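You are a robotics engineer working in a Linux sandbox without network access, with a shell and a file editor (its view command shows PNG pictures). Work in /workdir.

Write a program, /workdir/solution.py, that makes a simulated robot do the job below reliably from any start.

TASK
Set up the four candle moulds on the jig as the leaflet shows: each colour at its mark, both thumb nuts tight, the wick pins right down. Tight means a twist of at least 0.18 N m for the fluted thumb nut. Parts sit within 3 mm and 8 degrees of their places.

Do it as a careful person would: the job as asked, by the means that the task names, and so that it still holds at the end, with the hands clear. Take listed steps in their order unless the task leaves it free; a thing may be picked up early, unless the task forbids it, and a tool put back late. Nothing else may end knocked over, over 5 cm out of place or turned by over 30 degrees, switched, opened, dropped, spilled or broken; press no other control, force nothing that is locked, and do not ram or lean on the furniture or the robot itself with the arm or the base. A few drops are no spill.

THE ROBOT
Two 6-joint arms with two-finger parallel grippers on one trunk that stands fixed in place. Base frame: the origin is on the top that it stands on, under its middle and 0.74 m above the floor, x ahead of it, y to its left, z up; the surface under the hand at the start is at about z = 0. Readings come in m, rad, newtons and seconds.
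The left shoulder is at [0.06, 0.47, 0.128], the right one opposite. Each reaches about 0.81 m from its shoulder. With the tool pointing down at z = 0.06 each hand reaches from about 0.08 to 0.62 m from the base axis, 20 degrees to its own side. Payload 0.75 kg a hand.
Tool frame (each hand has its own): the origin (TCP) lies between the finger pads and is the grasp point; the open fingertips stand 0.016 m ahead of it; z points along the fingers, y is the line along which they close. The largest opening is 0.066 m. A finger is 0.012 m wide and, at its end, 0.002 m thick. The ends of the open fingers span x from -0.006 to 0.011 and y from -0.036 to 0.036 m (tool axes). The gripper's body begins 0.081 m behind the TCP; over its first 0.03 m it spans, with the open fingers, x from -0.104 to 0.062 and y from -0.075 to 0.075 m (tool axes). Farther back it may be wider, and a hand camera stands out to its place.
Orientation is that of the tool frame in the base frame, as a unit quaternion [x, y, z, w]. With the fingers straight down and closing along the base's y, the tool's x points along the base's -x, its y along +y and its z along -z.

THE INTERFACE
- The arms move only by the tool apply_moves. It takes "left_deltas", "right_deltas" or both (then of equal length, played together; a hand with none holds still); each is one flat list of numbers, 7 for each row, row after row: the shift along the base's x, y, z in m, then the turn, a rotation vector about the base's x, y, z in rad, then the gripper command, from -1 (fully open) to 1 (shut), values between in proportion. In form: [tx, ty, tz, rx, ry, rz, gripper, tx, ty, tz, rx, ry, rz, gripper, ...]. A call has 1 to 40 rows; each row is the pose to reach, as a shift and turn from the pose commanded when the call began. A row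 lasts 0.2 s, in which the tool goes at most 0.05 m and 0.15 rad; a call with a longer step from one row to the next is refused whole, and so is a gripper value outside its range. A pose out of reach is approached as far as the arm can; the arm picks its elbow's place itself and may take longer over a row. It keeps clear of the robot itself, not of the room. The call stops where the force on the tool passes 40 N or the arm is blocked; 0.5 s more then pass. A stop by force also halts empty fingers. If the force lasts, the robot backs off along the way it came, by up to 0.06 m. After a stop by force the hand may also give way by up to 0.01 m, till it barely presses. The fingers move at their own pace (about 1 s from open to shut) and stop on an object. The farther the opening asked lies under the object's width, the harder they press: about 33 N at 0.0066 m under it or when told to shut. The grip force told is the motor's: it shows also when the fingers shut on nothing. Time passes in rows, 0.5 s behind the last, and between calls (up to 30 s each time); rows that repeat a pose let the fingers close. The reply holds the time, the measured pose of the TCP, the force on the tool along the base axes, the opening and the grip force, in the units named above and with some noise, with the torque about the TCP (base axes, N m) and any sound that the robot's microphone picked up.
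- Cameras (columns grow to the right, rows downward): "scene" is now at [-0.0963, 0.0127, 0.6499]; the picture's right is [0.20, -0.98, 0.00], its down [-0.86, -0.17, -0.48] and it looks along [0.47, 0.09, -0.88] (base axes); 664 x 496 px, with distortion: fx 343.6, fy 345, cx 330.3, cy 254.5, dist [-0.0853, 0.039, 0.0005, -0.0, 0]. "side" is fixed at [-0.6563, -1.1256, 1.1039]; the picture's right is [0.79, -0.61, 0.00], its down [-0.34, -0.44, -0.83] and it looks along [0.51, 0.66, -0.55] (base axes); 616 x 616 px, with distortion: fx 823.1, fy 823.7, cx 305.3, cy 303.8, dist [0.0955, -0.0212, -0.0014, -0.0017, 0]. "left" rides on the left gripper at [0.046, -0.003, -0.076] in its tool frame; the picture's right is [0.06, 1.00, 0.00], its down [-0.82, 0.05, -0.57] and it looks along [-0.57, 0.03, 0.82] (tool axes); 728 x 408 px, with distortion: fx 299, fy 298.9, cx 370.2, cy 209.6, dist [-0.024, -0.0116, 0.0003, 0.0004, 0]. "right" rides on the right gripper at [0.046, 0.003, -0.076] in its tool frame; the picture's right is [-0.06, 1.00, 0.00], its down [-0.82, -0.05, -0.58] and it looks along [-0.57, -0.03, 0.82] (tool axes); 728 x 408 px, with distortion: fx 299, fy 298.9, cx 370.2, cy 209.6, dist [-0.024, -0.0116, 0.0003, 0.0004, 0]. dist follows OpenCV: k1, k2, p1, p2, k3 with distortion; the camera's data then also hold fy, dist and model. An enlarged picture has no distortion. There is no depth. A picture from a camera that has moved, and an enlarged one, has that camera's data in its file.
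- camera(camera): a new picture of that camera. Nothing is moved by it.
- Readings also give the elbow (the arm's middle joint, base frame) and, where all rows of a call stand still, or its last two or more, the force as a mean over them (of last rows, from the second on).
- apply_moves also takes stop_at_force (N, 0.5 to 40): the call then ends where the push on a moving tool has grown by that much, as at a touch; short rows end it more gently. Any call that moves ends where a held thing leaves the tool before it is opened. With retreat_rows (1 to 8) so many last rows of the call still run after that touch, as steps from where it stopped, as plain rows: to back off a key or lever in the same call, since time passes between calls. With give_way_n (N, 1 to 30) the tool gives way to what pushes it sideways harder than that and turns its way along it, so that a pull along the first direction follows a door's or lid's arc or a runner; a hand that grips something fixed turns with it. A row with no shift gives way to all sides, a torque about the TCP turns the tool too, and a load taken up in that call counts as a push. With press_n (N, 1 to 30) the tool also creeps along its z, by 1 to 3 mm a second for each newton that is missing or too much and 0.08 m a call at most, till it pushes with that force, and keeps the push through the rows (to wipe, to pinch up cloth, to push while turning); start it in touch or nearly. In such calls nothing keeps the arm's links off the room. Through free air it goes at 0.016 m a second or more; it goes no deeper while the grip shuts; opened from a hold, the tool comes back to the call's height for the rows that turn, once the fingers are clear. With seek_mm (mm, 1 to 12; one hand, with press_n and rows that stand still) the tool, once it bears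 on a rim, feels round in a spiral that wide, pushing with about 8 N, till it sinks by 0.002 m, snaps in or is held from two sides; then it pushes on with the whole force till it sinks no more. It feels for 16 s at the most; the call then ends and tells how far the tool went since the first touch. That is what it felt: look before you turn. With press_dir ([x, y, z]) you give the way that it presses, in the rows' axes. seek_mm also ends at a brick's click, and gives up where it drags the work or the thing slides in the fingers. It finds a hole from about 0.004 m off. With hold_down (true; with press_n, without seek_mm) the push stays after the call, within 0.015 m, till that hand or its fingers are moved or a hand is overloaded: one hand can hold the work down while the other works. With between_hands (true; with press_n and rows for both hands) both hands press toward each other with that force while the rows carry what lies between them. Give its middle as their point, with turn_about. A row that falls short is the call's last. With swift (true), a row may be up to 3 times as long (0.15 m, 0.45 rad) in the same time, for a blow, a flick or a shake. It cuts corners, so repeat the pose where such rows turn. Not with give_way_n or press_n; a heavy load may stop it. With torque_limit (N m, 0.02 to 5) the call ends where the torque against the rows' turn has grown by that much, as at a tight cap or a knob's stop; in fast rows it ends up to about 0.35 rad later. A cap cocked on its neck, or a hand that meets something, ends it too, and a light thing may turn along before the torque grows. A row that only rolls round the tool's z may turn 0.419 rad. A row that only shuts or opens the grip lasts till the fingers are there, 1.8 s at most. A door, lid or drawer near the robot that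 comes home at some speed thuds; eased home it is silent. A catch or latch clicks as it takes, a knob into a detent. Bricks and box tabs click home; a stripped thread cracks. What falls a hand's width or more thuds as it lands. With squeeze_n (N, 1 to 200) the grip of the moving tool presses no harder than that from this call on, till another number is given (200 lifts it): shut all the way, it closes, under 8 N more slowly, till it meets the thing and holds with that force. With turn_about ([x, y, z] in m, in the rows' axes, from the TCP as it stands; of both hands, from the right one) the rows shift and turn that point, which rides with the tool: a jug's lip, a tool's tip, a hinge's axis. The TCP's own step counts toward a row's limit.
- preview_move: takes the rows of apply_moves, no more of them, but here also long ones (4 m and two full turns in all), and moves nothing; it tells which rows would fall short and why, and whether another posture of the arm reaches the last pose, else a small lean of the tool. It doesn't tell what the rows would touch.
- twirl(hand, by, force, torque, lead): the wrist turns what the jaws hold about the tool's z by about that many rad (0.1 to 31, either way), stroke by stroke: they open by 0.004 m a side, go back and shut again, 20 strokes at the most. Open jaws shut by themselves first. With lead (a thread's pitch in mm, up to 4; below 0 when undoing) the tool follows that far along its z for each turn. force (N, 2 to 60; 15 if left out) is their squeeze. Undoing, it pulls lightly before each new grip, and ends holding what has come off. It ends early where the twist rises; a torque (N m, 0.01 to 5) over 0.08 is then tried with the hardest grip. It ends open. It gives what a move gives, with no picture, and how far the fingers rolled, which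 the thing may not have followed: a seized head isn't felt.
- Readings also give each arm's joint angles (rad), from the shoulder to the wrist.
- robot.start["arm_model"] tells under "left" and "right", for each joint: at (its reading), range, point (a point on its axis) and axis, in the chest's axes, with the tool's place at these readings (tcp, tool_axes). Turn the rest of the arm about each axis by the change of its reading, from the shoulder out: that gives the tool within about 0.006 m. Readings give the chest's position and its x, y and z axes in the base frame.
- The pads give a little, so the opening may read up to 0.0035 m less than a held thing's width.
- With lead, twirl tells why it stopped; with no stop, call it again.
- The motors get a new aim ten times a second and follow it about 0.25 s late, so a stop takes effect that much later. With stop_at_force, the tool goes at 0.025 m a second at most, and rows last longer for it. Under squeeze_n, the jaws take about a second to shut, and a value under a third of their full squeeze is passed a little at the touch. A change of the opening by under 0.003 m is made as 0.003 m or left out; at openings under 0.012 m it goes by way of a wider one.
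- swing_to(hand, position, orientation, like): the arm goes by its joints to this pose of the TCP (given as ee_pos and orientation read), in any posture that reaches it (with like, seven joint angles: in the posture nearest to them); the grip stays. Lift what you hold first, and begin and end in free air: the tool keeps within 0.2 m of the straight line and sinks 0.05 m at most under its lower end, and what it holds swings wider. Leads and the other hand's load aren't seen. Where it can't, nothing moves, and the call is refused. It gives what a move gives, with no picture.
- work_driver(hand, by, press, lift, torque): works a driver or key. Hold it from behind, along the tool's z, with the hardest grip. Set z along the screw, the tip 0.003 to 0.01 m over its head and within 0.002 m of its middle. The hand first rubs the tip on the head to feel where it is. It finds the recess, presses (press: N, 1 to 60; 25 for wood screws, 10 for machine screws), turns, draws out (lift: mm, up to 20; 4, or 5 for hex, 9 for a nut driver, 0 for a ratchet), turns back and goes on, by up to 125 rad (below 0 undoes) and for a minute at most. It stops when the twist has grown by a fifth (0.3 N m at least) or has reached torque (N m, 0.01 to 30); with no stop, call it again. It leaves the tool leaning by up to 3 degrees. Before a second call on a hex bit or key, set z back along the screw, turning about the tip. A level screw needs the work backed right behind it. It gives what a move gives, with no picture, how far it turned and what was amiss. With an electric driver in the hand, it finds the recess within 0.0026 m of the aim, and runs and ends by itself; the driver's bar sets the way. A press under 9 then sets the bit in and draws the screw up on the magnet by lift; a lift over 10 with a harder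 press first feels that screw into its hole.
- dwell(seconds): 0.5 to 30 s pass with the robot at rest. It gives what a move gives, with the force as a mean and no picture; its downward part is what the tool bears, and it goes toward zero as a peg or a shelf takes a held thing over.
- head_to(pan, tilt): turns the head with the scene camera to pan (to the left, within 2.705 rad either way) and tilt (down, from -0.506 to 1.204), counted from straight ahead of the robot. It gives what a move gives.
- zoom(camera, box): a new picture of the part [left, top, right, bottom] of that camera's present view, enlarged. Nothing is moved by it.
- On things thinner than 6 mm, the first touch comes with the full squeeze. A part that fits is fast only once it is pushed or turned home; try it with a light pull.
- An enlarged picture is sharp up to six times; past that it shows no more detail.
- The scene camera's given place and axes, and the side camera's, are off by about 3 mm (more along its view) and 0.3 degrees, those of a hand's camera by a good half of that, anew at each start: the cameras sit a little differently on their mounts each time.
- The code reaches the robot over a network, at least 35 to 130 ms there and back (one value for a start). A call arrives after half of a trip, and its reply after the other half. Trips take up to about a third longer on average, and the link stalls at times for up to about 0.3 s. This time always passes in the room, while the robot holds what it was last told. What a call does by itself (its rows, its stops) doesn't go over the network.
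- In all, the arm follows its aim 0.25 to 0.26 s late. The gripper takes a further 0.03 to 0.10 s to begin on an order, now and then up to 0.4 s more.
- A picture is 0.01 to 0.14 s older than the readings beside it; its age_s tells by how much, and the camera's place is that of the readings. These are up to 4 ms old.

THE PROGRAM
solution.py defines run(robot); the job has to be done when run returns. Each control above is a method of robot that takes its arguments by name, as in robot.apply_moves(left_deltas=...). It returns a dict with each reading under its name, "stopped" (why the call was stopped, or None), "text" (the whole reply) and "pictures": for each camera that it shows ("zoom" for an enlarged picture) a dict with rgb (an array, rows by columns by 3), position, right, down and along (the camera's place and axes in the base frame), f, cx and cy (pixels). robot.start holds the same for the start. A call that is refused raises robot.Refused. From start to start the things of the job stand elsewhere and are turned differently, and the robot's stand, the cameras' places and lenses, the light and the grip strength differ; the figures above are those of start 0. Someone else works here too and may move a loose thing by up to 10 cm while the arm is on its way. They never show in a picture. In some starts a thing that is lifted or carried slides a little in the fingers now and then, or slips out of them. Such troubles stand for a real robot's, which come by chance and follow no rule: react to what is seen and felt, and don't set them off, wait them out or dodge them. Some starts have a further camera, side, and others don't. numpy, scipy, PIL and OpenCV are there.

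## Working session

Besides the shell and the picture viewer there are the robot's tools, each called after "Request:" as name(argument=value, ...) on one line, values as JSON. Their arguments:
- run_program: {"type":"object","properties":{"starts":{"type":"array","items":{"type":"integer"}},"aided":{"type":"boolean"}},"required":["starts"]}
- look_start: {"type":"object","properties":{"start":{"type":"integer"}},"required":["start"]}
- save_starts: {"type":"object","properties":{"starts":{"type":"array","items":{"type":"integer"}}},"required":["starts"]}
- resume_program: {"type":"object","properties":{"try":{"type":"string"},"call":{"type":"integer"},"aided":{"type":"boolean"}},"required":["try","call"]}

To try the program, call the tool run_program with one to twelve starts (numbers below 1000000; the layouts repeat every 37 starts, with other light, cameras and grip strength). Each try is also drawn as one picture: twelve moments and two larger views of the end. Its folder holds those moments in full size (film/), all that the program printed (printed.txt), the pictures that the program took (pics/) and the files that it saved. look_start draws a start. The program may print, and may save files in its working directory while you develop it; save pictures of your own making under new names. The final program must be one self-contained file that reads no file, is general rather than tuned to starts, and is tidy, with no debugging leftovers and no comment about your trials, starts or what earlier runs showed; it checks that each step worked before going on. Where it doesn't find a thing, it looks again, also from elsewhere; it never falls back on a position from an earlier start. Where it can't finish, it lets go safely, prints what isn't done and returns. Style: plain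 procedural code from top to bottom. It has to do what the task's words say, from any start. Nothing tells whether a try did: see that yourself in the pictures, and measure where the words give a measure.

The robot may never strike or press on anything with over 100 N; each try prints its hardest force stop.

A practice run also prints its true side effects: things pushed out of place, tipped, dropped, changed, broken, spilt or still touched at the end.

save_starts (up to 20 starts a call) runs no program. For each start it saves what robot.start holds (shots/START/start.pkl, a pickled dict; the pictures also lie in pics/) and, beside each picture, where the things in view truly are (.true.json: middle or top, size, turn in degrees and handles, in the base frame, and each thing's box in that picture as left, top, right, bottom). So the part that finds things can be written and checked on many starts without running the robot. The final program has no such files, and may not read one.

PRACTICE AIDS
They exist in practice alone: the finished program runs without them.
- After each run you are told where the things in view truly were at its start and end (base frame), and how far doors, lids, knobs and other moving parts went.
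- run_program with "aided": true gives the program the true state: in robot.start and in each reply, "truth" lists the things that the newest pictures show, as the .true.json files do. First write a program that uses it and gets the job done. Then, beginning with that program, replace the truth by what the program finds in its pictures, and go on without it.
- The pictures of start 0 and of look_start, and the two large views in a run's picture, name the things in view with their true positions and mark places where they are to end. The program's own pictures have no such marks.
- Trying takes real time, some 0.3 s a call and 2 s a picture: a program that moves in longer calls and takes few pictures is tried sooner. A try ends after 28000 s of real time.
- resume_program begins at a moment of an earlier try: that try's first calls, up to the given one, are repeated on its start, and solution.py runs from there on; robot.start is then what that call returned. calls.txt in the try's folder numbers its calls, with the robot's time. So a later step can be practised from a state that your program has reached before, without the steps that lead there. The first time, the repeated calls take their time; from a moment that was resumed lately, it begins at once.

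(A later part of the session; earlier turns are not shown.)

```bash
cd /workdir; cat src/a_base.py src/b_model.py src/c_parts.py src/e_arm.py src/f_hand.py
```

```text
"""Sets up the four candle moulds on the jig in the leaflet's order: seals, tubes, caps, bars, nuts, wick pins.

Every part is found in the head camera, measured again in the hand camera before it is gripped, and steered
onto its place by fitting wire models of the jig and of the held part to the hand camera's pictures.
Lengths are in metres and angles in radians; a pose is a 4 x 4 matrix in the base frame.
"""
import functools
import itertools

import cv2
import numpy as np
from scipy.spatial import ConvexHull, cKDTree
from scipy.spatial.transform import Rotation

MM = 0.001
DEG = np.pi / 180


# ---------------------------------------------------------------- poses

def rot_z(a):
    return np.array([[np.cos(a), -np.sin(a), 0], [np.sin(a), np.cos(a), 0], [0, 0, 1.0]])


def rot_y(a):
    return np.array([[np.cos(a), 0, np.sin(a)], [0, 1.0, 0], [-np.sin(a), 0, np.cos(a)]])


def rot_of(vector):
    return cv2.Rodrigues(np.array(vector, float))[0]


def vec_of(R):
    return Rotation.from_matrix(R).as_rotvec()


def make_pose(p, R=None):
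    T = np.eye(4)
    T[:3, 3] = p
    if R is not None:
        T[:3, :3] = R
    return T


def inverse(T):
    return make_pose(-T[:3, :3].T @ T[:3, 3], T[:3, :3].T)


def carry(T, points):
    return np.asarray(points) @ T[:3, :3].T + T[:3, 3]


def shifted(T, d):
    return make_pose(T[:3, 3] + d, T[:3, :3])


def spun(T, a):
    """The pose turned about its own z."""
    return T @ make_pose([0, 0, 0], rot_z(a))


def nudged(T, x, pivot=None):
    """The pose turned by x[3:] about the pivot (its own origin if none is given) and shifted by x[:3]."""
    pivot = T[:3, 3] if pivot is None else pivot
    R = rot_of(x[3:])
    return make_pose(pivot + R @ (T[:3, 3] - pivot) + x[:3], R @ T[:3, :3])


def gap(A, B):
    """The shift and turn that take pose B to pose A."""
    return np.r_[A[:3, 3] - B[:3, 3], vec_of(A[:3, :3] @ B[:3, :3].T)]


def yaw_of(T):
    return np.arctan2(T[1, 0] - T[0, 1], T[0, 0] + T[1, 1])


def lean_of(T):
    return np.arccos(np.clip(T[2, 2], -1, 1))


def stands(T):
    return lean_of(T) < 8 * DEG


def wrap(a, period=2 * np.pi):
    return (a + period / 2) % period - period / 2


def length(v):
    return np.linalg.norm(v, axis=-1)


# ---------------------------------------------------------------- wire models (built in mm, kept in m)

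def new_model():
    return {"points": np.zeros((0, 3)), "tangents": np.zeros((0, 3)), "barrels": [], "solids": [], "black": False}


def add_line(model, a, b, count=None):
    a, b = np.array(a, float), np.array(b, float)
    count = count or max(2, int(length(b - a) / 2.17))
    s = (np.arange(count)[:, None] + 0.75) / (count + 0.5)
    model["points"] = np.vstack([model["points"], (a + s * (b - a)) * MM])
    model["tangents"] = np.vstack([model["tangents"], np.tile((b - a) / length(b - a), (count, 1))])


def corners(sides, half, z, at=(0, 0)):
    """Corners of a rectangle (half is a pair) or of a regular polygon that has a flat toward x."""
    if np.ndim(half):
        xy = np.array([[1, 1], [-1, 1], [-1, -1], [1, -1]]) * np.array(half, float)
    else:
        a = (np.arange(sides) + 0.5) * 2 * np.pi / sides
        xy = np.c_[np.cos(a), np.sin(a)] * half / np.cos(np.pi / sides)
    return np.c_[xy + at, np.full(len(xy), float(z))]


def add_rim(model, sides, half, z, at=(0, 0)):
    """A level outline; no sides means a circle."""
    if sides:
        c = corners(sides, half, z, at)
        for a, b in zip(c, np.roll(c, -1, 0)):
            add_line(model, a, b)
        return
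    count = 56 if half > 10.2 else 24
    a = np.arange(count) * 2 * np.pi / count
    ring = np.c_[at[0] + half * np.cos(a), at[1] + half * np.sin(a), np.full(count, z)]
    model["points"] = np.vstack([model["points"], ring * MM])
    model["tangents"] = np.vstack([model["tangents"], np.c_[-np.sin(a), np.cos(a), 0 * a]])


def add_flanks(model, sides, half, z0, z1, at=(0, 0)):
    """The upright edges of a prism, or the two outlines of a cylinder."""
    if not sides:
        model["barrels"].append(np.array([at[0], at[1], half, z0, z1]) * MM)
        return
    for a, b in zip(corners(sides, half, z0, at), corners(sides, half, z1, at)):
        add_line(model, a, b)


def walls(sides, half, at, grow):
    """The upright planes of a prism as rows (normal, offset), moved outward by grow."""
    count = sides or 24
    a = np.arange(count) * 2 * np.pi / count
    normals = np.c_[np.cos(a), np.sin(a), 0 * a]
    reach = np.tile(half, 2) if np.ndim(half) else half * (1 if sides or grow > 0 else np.cos(np.pi / count))
    return np.c_[normals, (reach + grow + normals[:, :2] @ at) * MM]


def add_solid(model, sides, half, z0, z1, at=(0, 0), bore=0, bore_sides=None):
    """A prism that hides what lies behind it."""
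    planes = np.vstack([walls(sides, half, at, -0.1), [0, 0, 1, (z1 - 0.1) * MM], [0, 0, -1, -(z0 + 0.1) * MM]])
    hole = walls(sides if bore_sides is None else bore_sides, bore, at, 0.1) if bore else None
    model["solids"].append((planes, hole))


def add_prism(model, sides, half, z0, z1, at=(0, 0), bore=0):
    add_solid(model, sides, half, z0, z1, at, bore)
    add_flanks(model, sides, half, z0, z1, at)
    for z in (z0, z1):
        add_rim(model, sides, half, z, at)
        if bore:
            add_rim(model, sides, bore, z, at)


def add_model(model, other, pose):
    """Joins another model to this one, at a pose that keeps it upright."""
    def moved(planes):
        normals = planes[:, :3] @ pose[:3, :3].T
        return np.c_[normals, planes[:, 3] + normals @ pose[:3, 3]]

    model["points"] = np.vstack([model["points"], carry(pose, other["points"])])
    model["tangents"] = np.vstack([model["tangents"], other["tangents"] @ pose[:3, :3].T])
    model["barrels"] += [np.r_[carry(pose, [x, y, 0])[:2], r, z0, z1] for x, y, r, z0, z1 in other["barrels"]]
    model["solids"] += [(moved(planes), None if hole is None else moved(hole)) for planes, hole in other["solids"]]


# ---------------------------------------------------------------- the kit (mm)

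COLOURS = ("pink", "teal", "yellow", "purple")
SIDES = dict(zip(COLOURS, (0, 4, 6, 8)))
BORE = dict(zip(COLOURS, (18.95, 16.0, 18.0, 18.5)))
STATION_Y = dict(zip(COLOURS, (128, 38, -38, -128)))
STUD_Y = (83, -83)
PLATE_TOP, SPIGOT_TOP, STUD_TOP = 16, 34, 130
SEAT_Z = {"seal": 16, "tube": 24, "cap": 87, "bar": 101, "nut": 111, "pin": 22}
HEIGHT = {"seal": 8, "tube": 70, "cap": 23, "bar": 10, "nut": 16, "pin": 108}
REVERSIBLE = ("seal", "tube", "bar")
RACK_TOP, RACK_PITCH, PIN_FOOT = 40, 40, 4.5


def jig_model():
    model = new_model()
    add_solid(model, 4, (43.5, 168.5), 0, PLATE_TOP)
    add_rim(model, 4, (44.4, 169.4), PLATE_TOP - 0.4)
    for colour in COLOURS:
        sides, half, at = SIDES[colour], BORE[colour] - 0.5, (0, STATION_Y[colour])
        spigot = new_model()
        add_prism(spigot, sides, half, PLATE_TOP, SPIGOT_TOP - 2)
        add_solid(spigot, sides, half - 2, PLATE_TOP, SPIGOT_TOP, bore=6.4)
        add_rim(spigot, sides, half - 2, SPIGOT_TOP)
        add_rim(spigot, sides, 6.4, SPIGOT_TOP)
        add_model(model, spigot, make_pose([0, at[1] * MM, 0], rot_z(90 * DEG)))
        add_rim(model, 4, (4, 15), PLATE_TOP + 0.2, (-38.1, at[1]))
    for y in STUD_Y:
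        add_solid(model, 0, 3.8, PLATE_TOP, STUD_TOP - 1, (0, y))
        add_flanks(model, 0, 3.8, PLATE_TOP, STUD_TOP - 1.5, (0, y))
        add_rim(model, 0, 3.6, STUD_TOP - 0.6, (0, y))
        add_rim(model, 0, 3.8, PLATE_TOP, (0, y))
    return model


def part_model(kind, colour=None):
    """A part with its origin in the middle of its foot."""
    model, sides, bore = new_model(), SIDES.get(colour), BORE.get(colour)
    if kind == "seal":
        add_prism(model, sides, bore + 7.9, 0.4, 7.6, bore=bore + 0.15)
    elif kind == "tube":
        add_prism(model, sides, bore + 3.3, 0.4, 69.6, bore=bore - 0.15)
    elif kind == "cap":
        add_solid(model, sides, bore + 4.9, 6.6, 13.6, bore=bore - 4.6)
        add_flanks(model, sides, bore + 4.9, 6.6, 13.6)
        for half, z in ((bore + 4.9, 6.6), (bore + 4.9, 13.6), (bore - 4.6, 13.6)):
            add_rim(model, sides, half, z)
        add_solid(model, sides, bore - 0.6, 0.4, 6.6, bore=bore - 4.6)
        for half in (bore - 0.8, bore - 4.6):
            add_rim(model, sides, half, 0.3)
        add_solid(model, 0, 6.2, 0, 22.4)
        add_flanks(model, 0, 6.25, 13.6, 22)
        add_rim(model, 0, 6.25, 22.5)
        add_rim(model, 0, 3.8, 22.9)
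    elif kind == "bar":
        add_prism(model, 4, (57.9, 10), 0.4, 9.9)
        for x, radius in ((-45, 6.85), (0, 4.4), (45, 6.85)):
            for z in (0.4, 9.9):
                add_rim(model, 0, radius, z, (x, 0))
    elif kind == "nut":
        add_prism(model, 12, 14.4, 5.8, 15.3)
        add_rim(model, 0, 4.2, 15.6)
        add_prism(model, 0, 8.8, 0.3, 5.8)
        add_rim(model, 0, 4.2, 0.2)
    else:
        model["black"] = True
        add_prism(model, 0, 8.8, 91, 106)
        add_rim(model, 0, 6.95, 108.2)
        add_solid(model, 0, 1.95, 2.5, 91)
        add_flanks(model, 0, 1.95, 2.5, 91)
        add_solid(model, 0, 1.2, 0.2, 2.5)
        add_rim(model, 0, 1.2, 0.2)
    return model


# ---------------------------------------------------------------- the arms

HANDS = ("left", "right")
SHOULDER = {"left": np.array([0.06, 0.47, 0.128]), "right": np.array([0.06, -0.47, 0.128])}
SIGNS = {"left": np.array([-1, 1, 1, -1, 1, -1]), "right": np.ones(6)}
UPPER_ARM, FOREARM, WRIST_TO_TCP, BEND = 0.30594, 0.300, 0.1997, 0.1974
LOWEST = np.array([-2.6, -1.7, 0.62, -2.6, 0.3, -2.98])
HIGHEST = np.array([2.6, 1.15, 2.72, 2.6, 2.15, 2.98])
SAG_AND_FRICTION = np.array([[0, 3.0], [-22.8, 17.6], [-5.6, 8.5], [0, 3.5], [0, 4.6], [0, 3.0]]) * 1e-3
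SCATTER = np.array([2, 2.8, 4, 2, 3.3, 2.5]) * 1e-3
FULL_OPEN = 66 * MM
MAST = np.linspace([0, 0, 0.07], [-0.16, 0, 0.57], 26)
LOCAL_DOUBT = np.r_[[1.2 * MM] * 3, [0.25 * DEG] * 3]
ERROR_DOUBT = np.r_[[0.03] * 6, [5 * MM] * 3, [0.015] * 3, [0.7 * MM] * 3, [0.003] * 3, 0.05, 0.05, 0.1, 0.1, LOCAL_DOUBT]

cell = {}
arms = {}


class Trouble(Exception):
    """A step has gone wrong and has to be begun again."""


def attitude(heading, tilt=0.0, cant=0.0):
    """Fingers down, the hand camera looking toward the heading, the fingertips swung that way by the tilt and aside by the cant."""
    return rot_z(heading) @ rot_of([cant, 0, 0]) @ rot_y(-tilt) @ np.diag([-1.0, 1, -1])


def heading_of(tool):
    return np.arctan2(-tool[1, 0], -tool[0, 0])


def forward(hand, q):
    """The tool's pose at these joint angles, and its Jacobian."""
    waist = rot_z(q[0])
    forearm = waist @ rot_y(q[1] + q[2])
    rolled = forearm @ rot_z(q[3])
    R = rolled @ rot_y(q[4]) @ rot_z(q[5])
    elbow = SHOULDER[hand] + waist @ rot_y(q[1] + BEND)[:, 2] * UPPER_ARM
    wrist = elbow + forearm[:, 2] * FOREARM
    p = wrist + R[:, 2] * WRIST_TO_TCP
    axes = np.array([[0, 0, 1.0], waist[:, 1], waist[:, 1], forearm[:, 2], rolled[:, 1], R[:, 2]])
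    hinges = np.array([SHOULDER[hand], SHOULDER[hand], elbow, wrist, wrist, wrist])
    return make_pose(p, R), np.vstack([np.cross(axes, p - hinges).T, axes.T])


def backward(hand, T, roll=0.0):
    """The joint angles for a pose, with the wrist's roll nearest to the one given; out of reach the arm is straight."""
    w = T[:3, 3] - T[:3, 2] * WRIST_TO_TCP - SHOULDER[hand]
    waist = np.arctan2(w[1], w[0])
    bend = np.arccos(np.clip((w @ w - UPPER_ARM ** 2 - FOREARM ** 2) / (2 * UPPER_ARM * FOREARM), -1, 1))
    raised = np.arctan2(length(w[:2]), w[2]) - np.arctan2(FOREARM * np.sin(bend), UPPER_ARM + FOREARM * np.cos(bend))
    M = (rot_z(waist) @ rot_y(raised + bend)).T @ T[:3, :3]
    return np.array([waist, raised - BEND, bend + BEND, np.arctan2(M[1, 2], M[0, 2]), np.arccos(np.clip(M[2, 2], -1, 1)),
                     roll + wrap(np.arctan2(M[2, 1], -M[2, 0]) - roll)])


def margin_of(q):
    return min((q - LOWEST).min(), (HIGHEST - q).min())


def about(offset):
    """Takes a shift and turn about one point to the same motion about a point that lies offset from it."""
    M = np.eye(6)
    M[:3, 3:] = np.cross(offset, np.eye(3))
    return M


def error_basis(hand, q):
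    """How the true tool pose follows from joint offsets, the arm's mount, the tool's mount, sag and a local rest."""
    T, J = forward(hand, q)
    out = length((T[:3, 3] - 0.15 * T[:3, 2] - SHOULDER[hand])[:2])
    sag = np.c_[J[:, 1] * (out - 0.45), J[:, 2] * (np.sin(q[1] + q[2]) - 1), J[:, 3] * J[2, 3], J[:, 4] * J[2, 4]]
    return np.hstack([J, about(T[:3, 3] - SHOULDER[hand]), np.kron(np.eye(2), T[:3, :3]), sag, np.eye(6)])


def tool_pose(hand, q=None):
    """Where the tool truly is at these joint readings, as far as the pictures have told."""
    q, error = arms[hand]["q"] if q is None else q, arms[hand]["error"]
    return nudged(forward(hand, q + error[:6])[0], error_basis(hand, q)[:, 6:] @ error[6:])


def joints_for(hand, T, roll=0.0):
    """The joint readings at which the tool truly has this pose."""
    error = arms[hand]["error"]
    q = backward(hand, T, roll)
    for _ in range(2):
        q = backward(hand, nudged(T, -error_basis(hand, q)[:, 6:] @ error[6:]), roll) - error[:6]
    return q


def take_readings(reply):
    for hand, arm in arms.items():
        q = np.array(reply[hand + "_joint angles"])[[0, 1, 3, 4, 5, 6]] * SIGNS[hand]
        T, J = forward(hand, q)
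        read = make_pose(reply[hand + "_ee_pos"], Rotation.from_quat(reply[hand + "_orientation"]).as_matrix())
        weighed = J.T / np.square([0.1 * MM] * 3 + [0.0007] * 3)
        arm["q"] = q + np.linalg.solve(weighed @ J + np.eye(6) / 0.0006 ** 2, weighed @ gap(read, T))
        arm["width"], arm["squeeze"] = reply[hand + "_width"], reply[hand + "_grip_force"]
        arm["twist"] = -read[:3, 2] @ reply[hand + "_torque"]
    return reply


def set_up_arms(start):
    for hand in HANDS:
        arms[hand] = {"error": np.zeros(len(ERROR_DOUBT)), "doubt": np.diag(ERROR_DOUBT ** 2), "opening": FULL_OPEN,
                      "lag": np.zeros((6, 2)), "lag doubt": np.array([np.diag([0.7, 0.4]) * s * s for s in SCATTER]),
                      "holds": None, "in step": False, "knows jig": False}
    take_readings(start)
    for hand, arm in arms.items():
        arm["command"], arm["looked at"] = arm["q"].copy(), arm["q"].copy()
        arm["eye"] = inverse(forward(hand, arm["q"])[0]) @ make_view(start["pictures"][hand])["read"]


def lag_at(hand, q):
    """For each joint, how far its command must be ahead for the weight, and for friction either way."""
    out = UPPER_ARM * np.sin(q[1] + BEND) + FOREARM * np.sin(q[1] + q[2])
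    return SAG_AND_FRICTION + arms[hand]["lag"] + np.outer(np.eye(6)[1], [-0.056, 0.038]) * (out - 0.45)


def lose_command(hand):
    """After a call that ends where it likes, the command is taken to lie where the arm has come to rest."""
    arms[hand]["command"], arms[hand]["in step"] = arms[hand]["q"].copy(), False


def regain_command(hand):
    """In free air, an absolute move to about where the tool is makes its commanded pose known again."""
    arm = arms[hand]
    command = np.clip(arm["q"] + lag_at(hand, arm["q"]) @ [1, 0], LOWEST, HIGHEST)
    T, like = forward(hand, command)[0], np.insert(arm["q"] * SIGNS[hand], 2, 0)
    try:
        take_readings(cell["robot"].swing_to(hand=hand, position=T[:3, 3].tolist(), like=like.tolist(),
                                             orientation=Rotation.from_matrix(T[:3, :3]).as_quat().tolist()))
        arm["command"], arm["in step"] = command, True
    except cell["robot"].Refused:
        pass


def strays(hand, q, shift, turn):
    """Whether the tool is farther than by a shift or a turn from where these joint angles would have it."""
    off = gap(forward(hand, q)[0], forward(hand, arms[hand]["q"])[0])
    return length(off[:3]) > shift or length(off[3:]) > turn


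def send(hand, commands, turn=0.13, **options):
    """Plays joint commands, in as many rows and calls as they need; a row turns by no more than turn."""
    arm, rows, last = arms[hand], [], arms[hand]["command"]
    for command in commands:
        steps = np.array([forward(hand, q)[1] @ (command - last) for q in np.linspace(last, command, 3)])
        count = max(length(steps[:, :3]).max() / 0.044, length(steps[:, 3:]).max() / turn, np.abs(command - last).max() / turn)
        rows += list(np.linspace(last, command, int(count) + 2)[1:])
        last = command
    grip = float(np.clip(1 - 2 * arm["opening"] / FULL_OPEN, -1, 1))
    while rows:
        count = 40 if np.abs(np.array(rows[:40]) - arm["command"]).sum(1).max() < 2.8 else 16
        part, rows = rows[:count], rows[count:]
        start = forward(hand, arm["command"])[0]
        deltas = [float(v) for q in part for v in np.r_[gap(forward(hand, q)[0], start), grip]]
        reply = take_readings(cell["robot"].apply_moves(**{hand + "_deltas": deltas}, **options))
        arm["command"] = part[-1]
        if reply["stopped"] or strays(hand, part[-1] - lag_at(hand, part[-1])[:, 0], 50 * MM, 20 * DEG):
            lose_command(hand)
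            raise Trouble(f"the {hand} arm was stopped: {reply['stopped'] or 'it does not follow'}")


def drive(hand, path, free=True):
    """Leads the joints through these readings; each command is ahead by what weight and friction hold back.

    Moves through free air teach how much that is, or show that the arm is out of step with its command.
    """
    arm, commands = arms[hand], []
    last, way, run = arm["q"], np.zeros(6), np.zeros(6)
    for q in path:
        moves = np.abs(q - last) > np.where(way * (q - last) > 0, 0, 0.001)
        turned = moves & (np.sign(q - last) != way)
        run = np.where(turned, 0, run) + moves * np.abs(q - last)
        way, last = np.where(moves, np.sign(q - last), way), np.where(moves, q, last)
        commands.append(last + (lag_at(hand, last) * np.c_[np.ones(6), way]).sum(1))
    send(hand, commands)
    if free and strays(hand, last, 11 * MM, 2.5 * DEG):
        arm["in step"], arm["lag"] = False, arm["lag"] / 2
    if free and arm["in step"]:
        for j in np.flatnonzero(run > 0.006):
            H, P = np.array([1, way[j]]), arm["lag doubt"][j] + np.diag([0.02, 0.004]) * SCATTER[j] ** 2
            gain = P @ H / (H @ P @ H + SCATTER[j] ** 2)
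            arm["lag"][j] += gain * np.clip(last[j] - arm["q"][j], -3 * SCATTER[j], 3 * SCATTER[j])
            arm["lag doubt"][j] = P - np.outer(gain, H @ P)


def relax(hand):
    """Takes the push off the tool where it stands."""
    drive(hand, [arms[hand]["q"]], free=False)


def set_fingers(hand, opening, **options):
    relax(hand)
    arms[hand]["opening"] = float(np.clip(opening, 0, FULL_OPEN))
    send(hand, [arms[hand]["command"]], **options)


def glide(hand, goal, step=0.02, free=True):
    """Moves the tool along a straight line, by about step metres a row."""
    start, path = tool_pose(hand), [arms[hand]["q"]]
    way = gap(goal, start)
    for s in np.linspace(0, 1, int(max(length(way[:3]) / step, length(way[3:]) / 0.12)) + 2)[1:]:
        path.append(joints_for(hand, nudged(start, s * way), path[-1][5]))
    if margin_of(path[-1]) < -0.06:
        raise Trouble(f"the {hand} arm does not reach that far")
    drive(hand, path[1:], free=free)


def eased(hand, T, roll=0.0):
    """The joints for a pose in passing; where the arm does not reach it, the tool leans outward until it does."""
    out = T[:3, 3] - SHOULDER[hand]
    axis = np.array([out[1], -out[0], 0]) / length(out[:2])
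    for lean in np.arange(0, 60, 2) * DEG:
        q = joints_for(hand, nudged(T, np.r_[0, 0, 0, lean * axis]), roll)
        if q[2] > LOWEST[2] and q[4] < HIGHEST[4]:
            break
    return q


def along_line(hand, start, end, roll):
    """The joints along a straight way on which the tool does not turn."""
    way = end[:3, 3] - start[:3, 3]
    return [eased(hand, shifted(start, s * way), roll) for s in np.linspace(0, 1, int(length(way) / 0.03) + 2)]


def lift(hand, rise):
    """Takes the tool straight up from what it may be touching."""
    tool = tool_pose(hand)
    drive(hand, along_line(hand, tool, shifted(tool, [0, 0, rise]), arms[hand]["q"][5])[1:], free=False)


def raised(T, height):
    """The pose taken up to a height, and further if the back of a tilted hand hangs lower than its fingertips."""
    overhang = max(0.112 * T[2, 0] + 0.108 * T[2, 2], 0)
    return shifted(T, [0, 0, max(height + overhang - T[2, 3], 0)])


def roomy(T):
    """The pose moved away from tall things until the hand can turn freely."""
    tall = np.vstack([cell.get("big things", np.zeros((0, 3))), MAST + [0.03, 0.02, 0], MAST + [0.03, -0.02, 0]])
    tall, T = tall[tall[:, 2] > 0.2, :2], shifted(T, [min(front_at(T[1, 3]) - T[0, 3], 0), 0, 0])
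    for _ in range(3):
        away = T[:2, 3] - tall[length(T[:2, 3] - tall).argmin()]
        T = shifted(T, np.r_[away * max(0.145 / length(away) - 1, 0), 0])
    return T


def way_out(hand, T, roll, height):
    """The joints along the way from a pose straight up to a height, and on to where the hand can turn."""
    top = raised(T, height)
    return along_line(hand, T, top, roll) + along_line(hand, top, roomy(top), roll)[1:]


def travel(hand, goal, height):
    """Takes the tool up to a height, across, and down to the goal."""
    for _ in range(2):
        up = way_out(hand, tool_pose(hand), arms[hand]["q"][5], height)
        if not arms[hand]["in step"]:
            drive(hand, up[1:], free=False)
            regain_command(hand)
            up = up[-1:] * 2
        down = way_out(hand, goal, joints_for(hand, goal)[5], height)[::-1]
        across = np.linspace(up[-1], down[0], int(np.abs(down[0] - up[-1]).max() / 0.1) + 2)[1:-1]
        across = [eased(hand, roomy(raised(tool_pose(hand, q), height)), q[5]) for q in across]
        drive(hand, up[1:] + up[-1:] + across + down[:1] + down)
        if not strays(hand, down[-1], 11 * MM, 2.5 * DEG):
            return
    raise Trouble(f"the {hand} arm does not get to where it is sent")


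def park(hand):
    """Takes the hand out to its own side, clear of the work and of the head camera's view."""
    goal = make_pose(SHOULDER[hand] + [0.21, 0, 0.172], attitude(0))
    if length(tool_pose(hand)[:3, 3] - goal[:3, 3]) > 0.04:
        travel(hand, goal, 0.2)


# ---------------------------------------------------------------- the hands and their cameras

TIP = 16 * MM


def add_hull(model, points):
    planes = np.unique(np.round(ConvexHull(np.array(points) * MM).equations, 6), axis=0)
    model["solids"].append((planes * [1, 1, 1, -1], None))
    model["corners"] += [np.array(p) * MM for p in points if p[2] < 0]


@functools.cache
def hand_model(opening):
    """The gripper in the tool frame (opening in mm): its bulk, and the edges of the fingers that its camera sees."""
    model, half = dict(new_model(), corners=[]), opening / 2
    for s in (-1, 1):
        add_line(model, (8.2, s * (half + 2.6), 15.9), (15.6, s * (half + 17.3), -20))
        add_line(model, (8.2, s * (half + 0.1), 15.9), (-1.5, s * (half + 0.1), 15.9))
        add_line(model, (-1.5, s * (half + 0.1), 15.9), (-19, s * (half + 4.8), -35))
        add_hull(model, [(x, s * (half + y), z) for xs, ys, z in (
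            ((-4, 9), (-0.4, 3), 16.5), ((-14, 17), (2, 19), -20), ((-27, 28), (4, 28), -54), ((-25, 25), (2, 28), -81))
            for x in xs for y in ys])
    for xs, ys, zs in (((-27, 23), (-76, 76), (-112, -80)), ((20, 60), (-11, 11), (-98, -79)),
                       ((-112, -58), (-23, 23), (-145, -92)), ((-60, 30), (-28, 28), (-230, -84))):
        add_hull(model, [(x, y, z) for x in xs for y in ys for z in zs])
    return model


def hand_body(hand, pose=None):
    return hand_model(round(arms[hand]["width"] / MM)), tool_pose(hand) if pose is None else pose


def snap(hand):
    """A picture of the hand's camera, placed by what is known of the arm."""
    view = make_view(cell["robot"].camera(camera=hand)["pictures"][hand])
    view["pose"] = tool_pose(hand) @ arms[hand]["eye"]
    return view


def find_fingers(hand, views):
    """Finds how the camera sits on the hand, from where it sees the open fingers."""
    fingers, eye = dict(hand_model(66), solids=[]), arms[hand]["eye"]
    brightest = np.max([view["rgb"].max(2) for view in views], 0)
    view = dict(views[0], pose=eye, cache={}, rgb=np.repeat(np.clip(brightest, 30, 160)[..., None], 3, 2))
    motion, share, _ = fit_edges([view], [(fingers, np.eye(4))], [2 * MM] * 3 + [0.003] * 3, pivot=eye[:3, 3],
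                                 reaches=(24, 16, 8, 4, 2))
    if share > 0.6:
        arms[hand]["eye"] = inverse(motion) @ eye
    return share > 0.6


def arm_doubt(hand):
    """The covariance of the tool's pose; what was learnt locally fades as the arm moves on."""
    arm = arms[hand]
    keep = np.exp(-length((arm["q"] - arm["looked at"]) * [1, 1, 1, 0.5, 0.5, 0.3]) / 0.4 - 0.02)
    scale = np.r_[np.ones(len(ERROR_DOUBT) - 6), [keep] * 6]
    arm["doubt"] = arm["doubt"] * np.outer(scale, scale) + np.diag(ERROR_DOUBT ** 2 * (1 - scale ** 2))
    arm["error"], arm["looked at"] = arm["error"] * scale, arm["q"].copy()
    B = error_basis(hand, arm["q"])
    return B @ arm["doubt"] @ B.T


def learn_pose(hand, motion, prior, cov):
    """Takes in a fit that had to move the room by this motion: in truth the tool is off by its inverse."""
    arm, B = arms[hand], error_basis(hand, arms[hand]["q"])
    before = tool_pose(hand)
    gain = arm["doubt"] @ B.T @ np.linalg.inv(prior)
    step = gain @ gap(inverse(motion) @ before, before)
    arm["error"] = arm["error"] + step
    arm["doubt"] = arm["doubt"] - gain @ (prior - cov) @ gain.T
    arm["error"][-6:] += gap(nudged(before, B @ step), tool_pose(hand))


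def turned_onto(view, bodies, others, reach, rolls):
    """The motion about the camera that lays the bodies' edges best on the picture's, by search."""
    eye, axes, best = view["pose"][:3, 3], view["pose"][:3, :3], (-1, np.eye(4))
    for roll in rolls:
        motion = nudged(np.eye(4), np.r_[0, 0, 0, roll * axes[:, 2]], eye)
        _, pixels, normals = edges_in_view(view, [(model, motion @ pose) for model, pose in bodies], others)
        if len(pixels) > 20:
            shift, score = best_shift(view, pixels, normals, reach, 2.0)
            a, b = (axes @ np.r_[(pixels.mean(0) + s - view["centre"]) / view["f"], 1] for s in (0, shift))
            if score > best[0]:
                best = score, nudged(motion, np.r_[0, 0, 0, np.cross(a / length(a), b / length(b))], eye)
    return best[1]


def take_bearings(hand, view, bodies, others):
    """Corrects what is known of the arm from things of known place in its picture; tells how well they fitted."""
    prior, tool = arm_doubt(hand), tool_pose(hand)
    view["pose"] = tool @ arms[hand]["eye"]
    others = others + [hand_body(hand)]
    rough = np.sqrt(np.trace(prior[3:, 3:])) > 1.5 * DEG
    best = (0, None, None)
    for reach in (44,) if rough else (0, 20):
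        guess = turned_onto(view, bodies, others, reach, np.arange(-6, 7, 2) * DEG * rough if rough else [0]) if reach else np.eye(4)
        motion, share, cov = fit_edges([view], [(model, guess @ pose) for model, pose in bodies], prior, others, tool[:3, 3],
                                       (16, 12, 8, 6, 4, 2, 2) if rough else (8, 6, 4, 2, 2), inverse(guess))
        best = max(best, (share, motion @ guess, cov), key=lambda fit: fit[0])
        if share > 0.6:
            break
    if best[0] > 0.45:
        learn_pose(hand, best[1], prior, best[2])
        view["pose"] = tool_pose(hand) @ arms[hand]["eye"]
    return best[0]
```

```bash
cd /workdir; cat src/i_plan.py src/l_main.py
```

```text
# ---------------------------------------------------------------- choosing hand, grip and way

PINCH_Z = {"seal": 5.5, "tube": 56, "cap": 10, "bar": 5.5, "nut": 10.5, "pin": 100}
TIPS_Z = {"seal": 2.0, "tube": 42, "cap": 4.5, "bar": 1.2, "nut": 3, "pin": 92.5}
MOUTH_Z = {"seal": SPIGOT_TOP, "tube": SPIGOT_TOP, "cap": 94, "bar": STUD_TOP, "nut": STUD_TOP, "pin": 111}
TILTS = (0, 8, -8, 16, -16, 24, -24, 32, -32)
PIN_TILTS = (0, 8, -8, 16, 24, -48, -56)
ODD_TILTS = tuple(sorted(range(-144, 145, 8), key=abs))
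OVER_ALL = 0.16
TOO_COSTLY, HOPELESS = 45.0, 1000.0

failed_grips = []


def width_of(part):
    """What lies between the pads; a seal would squash, so it is taken by its wall."""
    wall = {"tube": 3.3, "cap": 4.9}.get(part["kind"])
    return MM * (2 * (BORE[part["colour"]] + wall) if wall else {"seal": 8, "bar": 20, "nut": 28.8, "pin": 17.6}[part["kind"]])


def offset_of(part):
    """How far from a part's axis the fingers meet."""
    return (BORE[part["colour"]] + 4) * MM if part["kind"] == "seal" else 0.0


def hold_of(part, twist, tilt, cant, side):
    """A grip, as the tool's pose in the part's own frame, with the lowest corner of the fingertips at its proper height."""
    kind = part["kind"]
    R = attitude(twist + (0 if kind == "bar" else 90 * DEG), tilt, cant)
    room = (PINCH_Z[kind] - TIPS_Z[kind] - 7 * abs(np.sin(tilt))) * MM - (width_of(part) / 2 + 4 * MM) * abs(np.sin(cant))
    depth = np.clip(room / max(np.cos(tilt), 0.01), 4 * MM if abs(tilt) > 36 * DEG else -1, TIP)
    return make_pose([0, 0, PINCH_Z[kind] * MM] - R @ [1.5 * MM, side * offset_of(part), TIP - depth], R)


def depth_of(part, hold):
    """How far the fingertips reach beyond the point at which they pinch a part."""
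    return TIP - carry(inverse(hold), [0, 0, PINCH_Z[part["kind"]] * MM])[2]


def styles_for(part, pose, onto_jig):
    """The twists (onto the corners), tilts, cants and sides that a part may be held with.

    A pin goes onto the jig only at tilts at which the hand's camera sees its point.
    """
    kind, odd = part["kind"], not stands(pose)
    tilts = PIN_TILTS if kind == "pin" and onto_jig else ODD_TILTS if odd and not onto_jig else TILTS
    cants = (0, 10, -10, 16, -16) if kind == "bar" and not onto_jig else (0,)
    twists = (0, 30) if odd and part["colour"] == "yellow" and kind != "seal" else (0,)
    return [(twist * DEG, tilt * DEG, cant * DEG, side) for twist in twists for cant in cants for tilt in tilts
            for side in ((1, -1) if kind == "seal" else (0,))]


def look_alikes(part, pose):
    """The poses in which a part fills the same space."""
    ends = [pose, flipped(part, pose)] if part["kind"] in REVERSIBLE and pose[2, 2] < 0.8 else [pose]
    return [spun(end, spin) for end in ends for spin in np.arange(0, 2 * np.pi - 0.01, period_of(part) or 15 * DEG)]


def obstacles(but=None):
    """Points on everything that the hand must not touch."""
    ring = np.c_[np.cos(np.arange(0, 6.28, 0.1)), np.sin(np.arange(0, 6.28, 0.1)), np.zeros(63)]
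    columns = [(SHOULDER[hand] * [1, 1, 0], radius, top) for hand in HANDS for radius, top in ((0.105, 0.025), (0.075, 0.17))]
    columns.append((np.zeros(3), 0.042, 0.07))
    points = [foot + ring * radius + [0, 0, z] for foot, radius, top in columns for z in np.arange(top, 0, -0.02)]
    points += [centre + ring[::3] * 0.026 for centre in MAST]
    bodies = all_bodies(but)
    return np.vstack(points + [cell["big things"]] + [outline(model, pose, np.array([0, 0, 1.0]))[0] for model, pose in bodies])


def around(points, pose):
    """The obstacles that matter for a grip on a part at a pose; the spigot that it sits on does not."""
    distance = length(points[:, :2] - pose[:2, 3])
    at_station = stands(pose) and any(length(place["pose"][:2, 3] - pose[:2, 3]) < 4 * MM for place in places)
    return points[(distance < 0.3) & ((distance > 0.032 * at_station) | (points[:, 2] > (SPIGOT_TOP + 1) * MM))]


def floor_at(points):
    """The height of the table, or of the jig's plate, under each point."""
    return PLATE_TOP * MM * (np.abs(carry(inverse(cell["jig"]), points)[..., :2]) < [0.046, 0.171]).all(-1)


def backed(tool, distance):
    return shifted(tool, -distance * tool[:3, 2])


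def fingertips(tool, opening):
    return carry(tool, [[x * MM, side * (opening / 2 + 2 * MM), TIP] for x in (-4, 8.5) for side in (-1, 1)])


def off_the_floor(tool, opening):
    """The tool drawn back along its fingers until their tips are clear of the floor."""
    tips = fingertips(tool, opening)
    lack = max((floor_at(tips) + 1.0 * MM - tips[:, 2]).max(), 0)
    return backed(tool, -lack / tool[2, 2])


def clearance(tool, opening, points):
    """How far the hand stays from the points, and all but its fingertips from the table."""
    model, local = hand_model(round(opening / MM)), carry(inverse(tool), points)
    local = local[(np.abs(local - [-0.025, 0, -0.1]) < [0.11, 0.1, 0.14]).all(1)]
    gaps = [(local @ planes[:, :3].T - planes[:, 3]).max(1).min() for planes, _ in model["solids"] if len(local)]
    return min(gaps + [carry(tool, model["corners"])[:, 2].min(), 0.02])


def crowding(tool, width, points):
    """A cost for how near the hand comes to other things with a thing of that width, and the opening to come and go with."""
    poses, options = (tool, shifted(tool, [0, 0, 0.025]), backed(tool, 0.03)), []
    for spare, price in ((12 * MM, 0), (7 * MM, 1.5)):
        room = min(clearance(pose, min(width + spare, FULL_OPEN), points) for pose in poses)
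        options.append((price + 8 * ramp(room, 10 * MM, 0) ** 2 + 3 * max(0, -room / MM), min(width + spare, FULL_OPEN)))
        if room > 6 * MM:
            break
    return min(options)


def strain(hand, tool, rise, bound=HOPELESS):
    """A cost that grows as the tool slants, and as its pose, or the one above it, comes near the arm's limits."""
    slant = np.square(np.arcsin(np.clip(tool[2, :2], -1, 1)) / [14 * DEG, 7 * DEG]).sum() / 2
    wrist = tool[:3, 3] - WRIST_TO_TCP * tool[:3, 2]
    behind_mast = wrist[0] < 0 and wrist[1] * np.sign(SHOULDER[hand][1]) < 0.1
    if tool[2, 2] > -np.cos(63 * DEG) or abs(tool[2, 1]) > 0.55 or slant > bound or behind_mast or margin_of(backward(hand, tool)) < -0.25:
        return HOPELESS
    low, high = joints_for(hand, tool), joints_for(hand, shifted(tool, [0, 0, rise]))
    if min(margin_of(low), margin_of(high)) < 0:
        return HOPELESS
    elbow = 6 * ramp(high[2], 1.2, LOWEST[2]) ** 2 + 6 * ramp(max(low[2], high[2]), 2.55, HIGHEST[2]) ** 2
    failures = sum(other == hand and length(gap(tool, failed) / [0.02, 0.02, 0.02, 0.3, 0.3, 0.3]) < 1 for other, failed, _ in failed_grips)
    return slant + elbow + 3 * ramp(abs(low[5]), 2.7, HIGHEST[5]) + 0.1 * abs(low[5]) + abs(low[3]) + 12 * failures


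def rise_at(part, pose):
    """How far a part has to go straight up to be clear of where it is."""
    if stands(pose) and pose[2, 3] > 10 * MM:
        return max(MOUTH_Z[part["kind"]] * MM - pose[2, 3], 5 * MM) + 12 * MM
    return RACK_TOP * MM + 5 * MM if stands(pose) and part["kind"] == "pin" else 0.025


def best_grip(hand, part, pose, hold, width, points, bound=HOPELESS):
    """The best way for a hand to have a part in this hold at a pose, or at one that looks the same.

    Where there is no room for the fingers beside a part that has fallen over, their very tips may do.
    """
    best, rise, poses = {"cost": HOPELESS}, rise_at(part, pose), look_alikes(part, pose)
    for least, index in sorted((strain(hand, other @ hold, rise, bound), index) for index, other in enumerate(poses)):
        if least < min(bound, best["cost"], TOO_COSTLY):
            deep = off_the_floor(poses[index] @ hold, width + 7 * MM)
            drawn = length(deep[:3, 3] - (poses[index] @ hold)[:3, 3])
            depth = depth_of(part, inverse(poses[index]) @ deep)
            least += 8 * np.clip(min(3 * MM - depth, drawn - 0.5 * MM) / MM, 0, None)
            for price, tool in [(least, deep)] + [(least + 4, backed(deep, depth - 3.5 * MM))] * int(depth > 6 * MM and not stands(pose)):
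                if price < min(best["cost"], TOO_COSTLY):
                    cost, opening = crowding(tool, width, around(points, pose))
                    if price + cost < min(best["cost"], TOO_COSTLY):
                        best = {"cost": price + cost, "pose": poses[index], "tool": tool, "width": width, "opening": opening}
    return best


def best_leg(part, start, target, points, bound, takes):
    """The best way, if it costs less than the bound, for one hand to take a part from a pose to a target.

    takes keeps the grips at that pose from one target to the next.
    """
    best = {"cost": bound}
    for style in styles_for(part, start, "kind" in target):
        for hand in HANDS:
            width = width_of(part) / np.cos(style[0])
            if (hand, style) not in takes:
                takes[hand, style] = best_grip(hand, part, start, hold_of(part, *style), width, points, best["cost"])
            take = takes[hand, style]
            if take["cost"] < best["cost"]:
                hold = inverse(take["pose"]) @ take["tool"]
                put = best_grip(hand, part, target["pose"], hold, width, points, best["cost"] - take["cost"])
                if take["cost"] + put["cost"] < best["cost"]:
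                    best = {"cost": take["cost"] + put["cost"], "part": part, "hand": hand, "take": take, "to": target}
    return best


def free_spots(radius, points, middle=None):
    """Bare places on the table, those first that both hands reach best, or that are nearest to a middle."""
    grid = np.stack(np.meshgrid(np.arange(0.04, 0.56, 0.015), np.arange(-0.6, 0.6, 0.015), [0.0]), -1).reshape(-1, 3)
    room = cKDTree(points[points[:, 2] < 0.14][:, :2]).query(grid[:, :2])[0] - radius
    far = np.max([length((grid - SHOULDER[hand])[:, :2]) for hand in HANDS], 0) if middle is None else length((grid - middle)[:, :2])
    order, spots = np.argsort(far + 1.5 * np.maximum(0.045 - room, 0)), []
    for index in order[(room[order] > 0.014) & (floor_at(grid[order]) == 0)]:
        if len(spots) < 4 and all(length(grid[index] - other) > 0.04 for other in spots):
            spots.append(grid[index])
    return spots


def standing_stopovers(part, points, middle=None):
    """Bare places where a part can be stood to change hands or grips."""
    yaws = np.linspace(0, period_of(part), 3 if period_of(part) > 1 else 1, False)
    spots = [] if part["kind"] == "pin" else free_spots(length(part["model"]["points"][:, :2]).max(), points, middle)
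    return [{"pose": make_pose(point, rot_z(yaw)), "rest": make_pose(point, rot_z(yaw)), "price": 0} for point in spots for yaw in yaws]


def leaning_stopovers(part, points, middle=None):
    """Ways to put down a part that cannot be stood: when let go, a long one sinks onto its side and a flat one onto its foot."""
    long, stopovers = part["kind"] in ("tube", "pin"), []
    for point in free_spots(radius_of(part["model"]) + 10 * MM, points, middle):
        for yaw in np.arange(0, 360, 45) * DEG:
            leans = (90, 70, 55) if long else (0, 35, 55, 68, 78)
            poses = [resting(part, make_pose([0, 0, 0], rot_z(yaw) @ rot_y(lean * DEG) @ rot_z(90 * DEG)), point) for lean in leans]
            stopovers += [{"pose": pose, "rest": poses[0] if long else make_pose(point), "price": 8 * long + ((lean - leans[0]) / 20) ** 2}
                          for lean, pose in zip(leans, poses) if lean]
    return stopovers


def plan_move(part, place):
    """The next move toward a place: straight there, or to a stopover if that is far better.

    A pin stops over in another mould, other parts on the table.
    """
    points, takes = obstacles(but=part), {}
    best = best_leg(part, part["pose"], place, points, HOPELESS, takes)
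    detour = 5 + 10 * part["stopovers"]
    moulds = [other for other in places if other["kind"] == part["kind"] == "pin" and other["part"] is None and other is not place]
    for worth, stopovers in ((2, lambda: moulds + standing_stopovers(part, points)), (40, lambda: leaning_stopovers(part, points))):
        onwards = {}
        for stopover in stopovers() if best["cost"] > detour + worth else []:
            extra, rest = detour + stopover.get("price", 0), stopover.get("rest", stopover["pose"])
            leg = best_leg(part, part["pose"], stopover, points, best["cost"] - extra, takes)
            if "hand" in leg:
                if rest.tobytes() not in onwards:
                    onwards[rest.tobytes()] = best_leg(part, rest, place, points, min(best["cost"] - extra, 2 * TOO_COSTLY), {})["cost"]
                cost = leg["cost"] + extra + onwards[rest.tobytes()]
                best = min(best, dict(leg, cost=cost), key=lambda move: move["cost"])
    return best


def next_move(kind):
    """The best move toward one of the empty places for a kind of part; a part that lies on the jig goes first.

    The pins go first to the moulds farthest from their rack, so that the nearer ones can serve as stopovers.
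    """
    empty = [place for place in places if place["kind"] == kind and place["part"] is None]
    spare = [part for part in loose_parts() if part["kind"] == kind and part["pose"] is not None]
    strays = [part for part in spare if floor_at(middle_of(*body_of(part))) > 0]
    if kind == "pin":
        order = sorted((place for place in places if place["kind"] == kind),
                       key=lambda place: -length(place["pose"][:2, 3] - cell.get("rack", np.eye(4))[:2, 3]))
        first = [place["part"] for place in order].index(None)
        empty, spare = [order[first]], [place["part"] for place in order[first:] if place["part"]] + spare
    best = {"cost": HOPELESS}
    for choice in (strays, spare):
        if best["cost"] > 100:
            for place in empty:
                for part in choice:
                    if part["colour"] == place["colour"] and best["cost"] > 4:
                        best = min(best, plan_move(part, place), key=lambda move: move["cost"])
    return best


def clearing_move(kind):
    """A move that takes another part from beside one that no hand gets at."""
    best = {"cost": HOPELESS}
    known = [part for part in loose_parts() if part["pose"] is not None]
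    for other in known:
        middle, points, takes = middle_of(*body_of(other)), obstacles(), {}
        if any(part is not other and part["kind"] == kind and near([body_of(part)], middle, 0.07) for part in known):
            for stopover in standing_stopovers(other, points):
                leg = best_leg(other, other["pose"], stopover, obstacles(but=other), HOPELESS, takes)
                best = min(best, dict(leg, cost=leg["cost"] + 20 * other["stopovers"]), key=lambda move: move["cost"])
    return best


# ---------------------------------------------------------------- the job

MOST_TROUBLES, MOST_HUNTS, MOST_STEPS = 20, 6, 150


def free_hands():
    """After trouble: sets aside what a hand still holds, and opens fingers that are shut on anything else."""
    for hand, arm in arms.items():
        for _ in range(3):
            try:
                if arm["holds"]:
                    set_aside(hand)
            except (Trouble, cell["robot"].Refused) as trouble:
                print(f"Trouble: {trouble}.")
        try:
            if arm["holds"]:
                let_go(hand, arm["width"] + 12 * MM)
            elif arm["opening"] == 0:
                set_fingers(hand, arm["width"] + 12 * MM)
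        except (Trouble, cell["robot"].Refused) as trouble:
            print(f"Trouble: {trouble}.")


def kind_due():
    """The kind of part that the leaflet wants next, if any."""
    return next((place["kind"] for place in places if place["part"] is None), None)


def make_room(kind):
    """For a part that no hand gets at: finds lost parts that may lie in the way, takes a neighbour away, or drags the part itself."""
    astray = [part for part in loose_parts() if part["pose"] is None and part["last seen"] is not None and not part["hunts"]]
    if astray:
        hunt(astray[0])
        return
    move = clearing_move(kind)
    if move["cost"] < 4 * TOO_COSTLY:
        carry_out(move)
        return
    due = [part for part in loose_parts() if part["kind"] == kind]
    for part in due:
        part["mishaps"] = 2
    for part in [part for part in due if can_be_dragged(part)][:1]:
        drag(part)
    raise Trouble(f"no hand gets at a {kind}")


def next_step():
    """Does what is due: a survey at each step of the leaflet and after trouble, the hunt for a missing part, or a move."""
    kind = kind_due()
    if not places or cell["surveyed"] != [kind]:
        survey()
        cell["surveyed"] = [kind_due()]
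        return
    due = [part for part in loose_parts() if part["kind"] == kind]
    lost = [part for part in due if part["pose"] is None and (part["hunts"] < 3 or all(other["pose"] is None for other in due))]
    if lost:
        hunt(min(lost, key=lambda part: part["hunts"]))
        return
    for part in due:
        if can_be_dragged(part) and is_stuck(part):
            drag(part)
            raise Trouble(f"the {part['name']} lay too awkwardly to be gripped")
    move = next_move(kind)
    if move["cost"] < 4 * TOO_COSTLY:
        carry_out(move)
    else:
        make_room(kind)


def run(robot):
    cell["robot"], cell["surveyed"], troubles = robot, [], 0
    set_up_arms(robot.start)
    for _ in range(MOST_STEPS):
        if cell["surveyed"] == [None] or troubles == MOST_TROUBLES or any(part["hunts"] > MOST_HUNTS for part in parts):
            break
        try:
            next_step()
        except (Trouble, robot.Refused) as trouble:
            print(f"Trouble: {trouble}.")
            cell["surveyed"], troubles = [], troubles + 1
            free_hands()
    for hand in HANDS:
        try:
            park(hand)
        except (Trouble, robot.Refused) as trouble:
            print(f"Trouble: {trouble}.")
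    undone = [place["name"] for place in places if place["part"] is None] if places else ["everything: the jig was not found"]
    print("Not done: " + ", ".join(undone) + "." if undone else "All four moulds are set up.")
```

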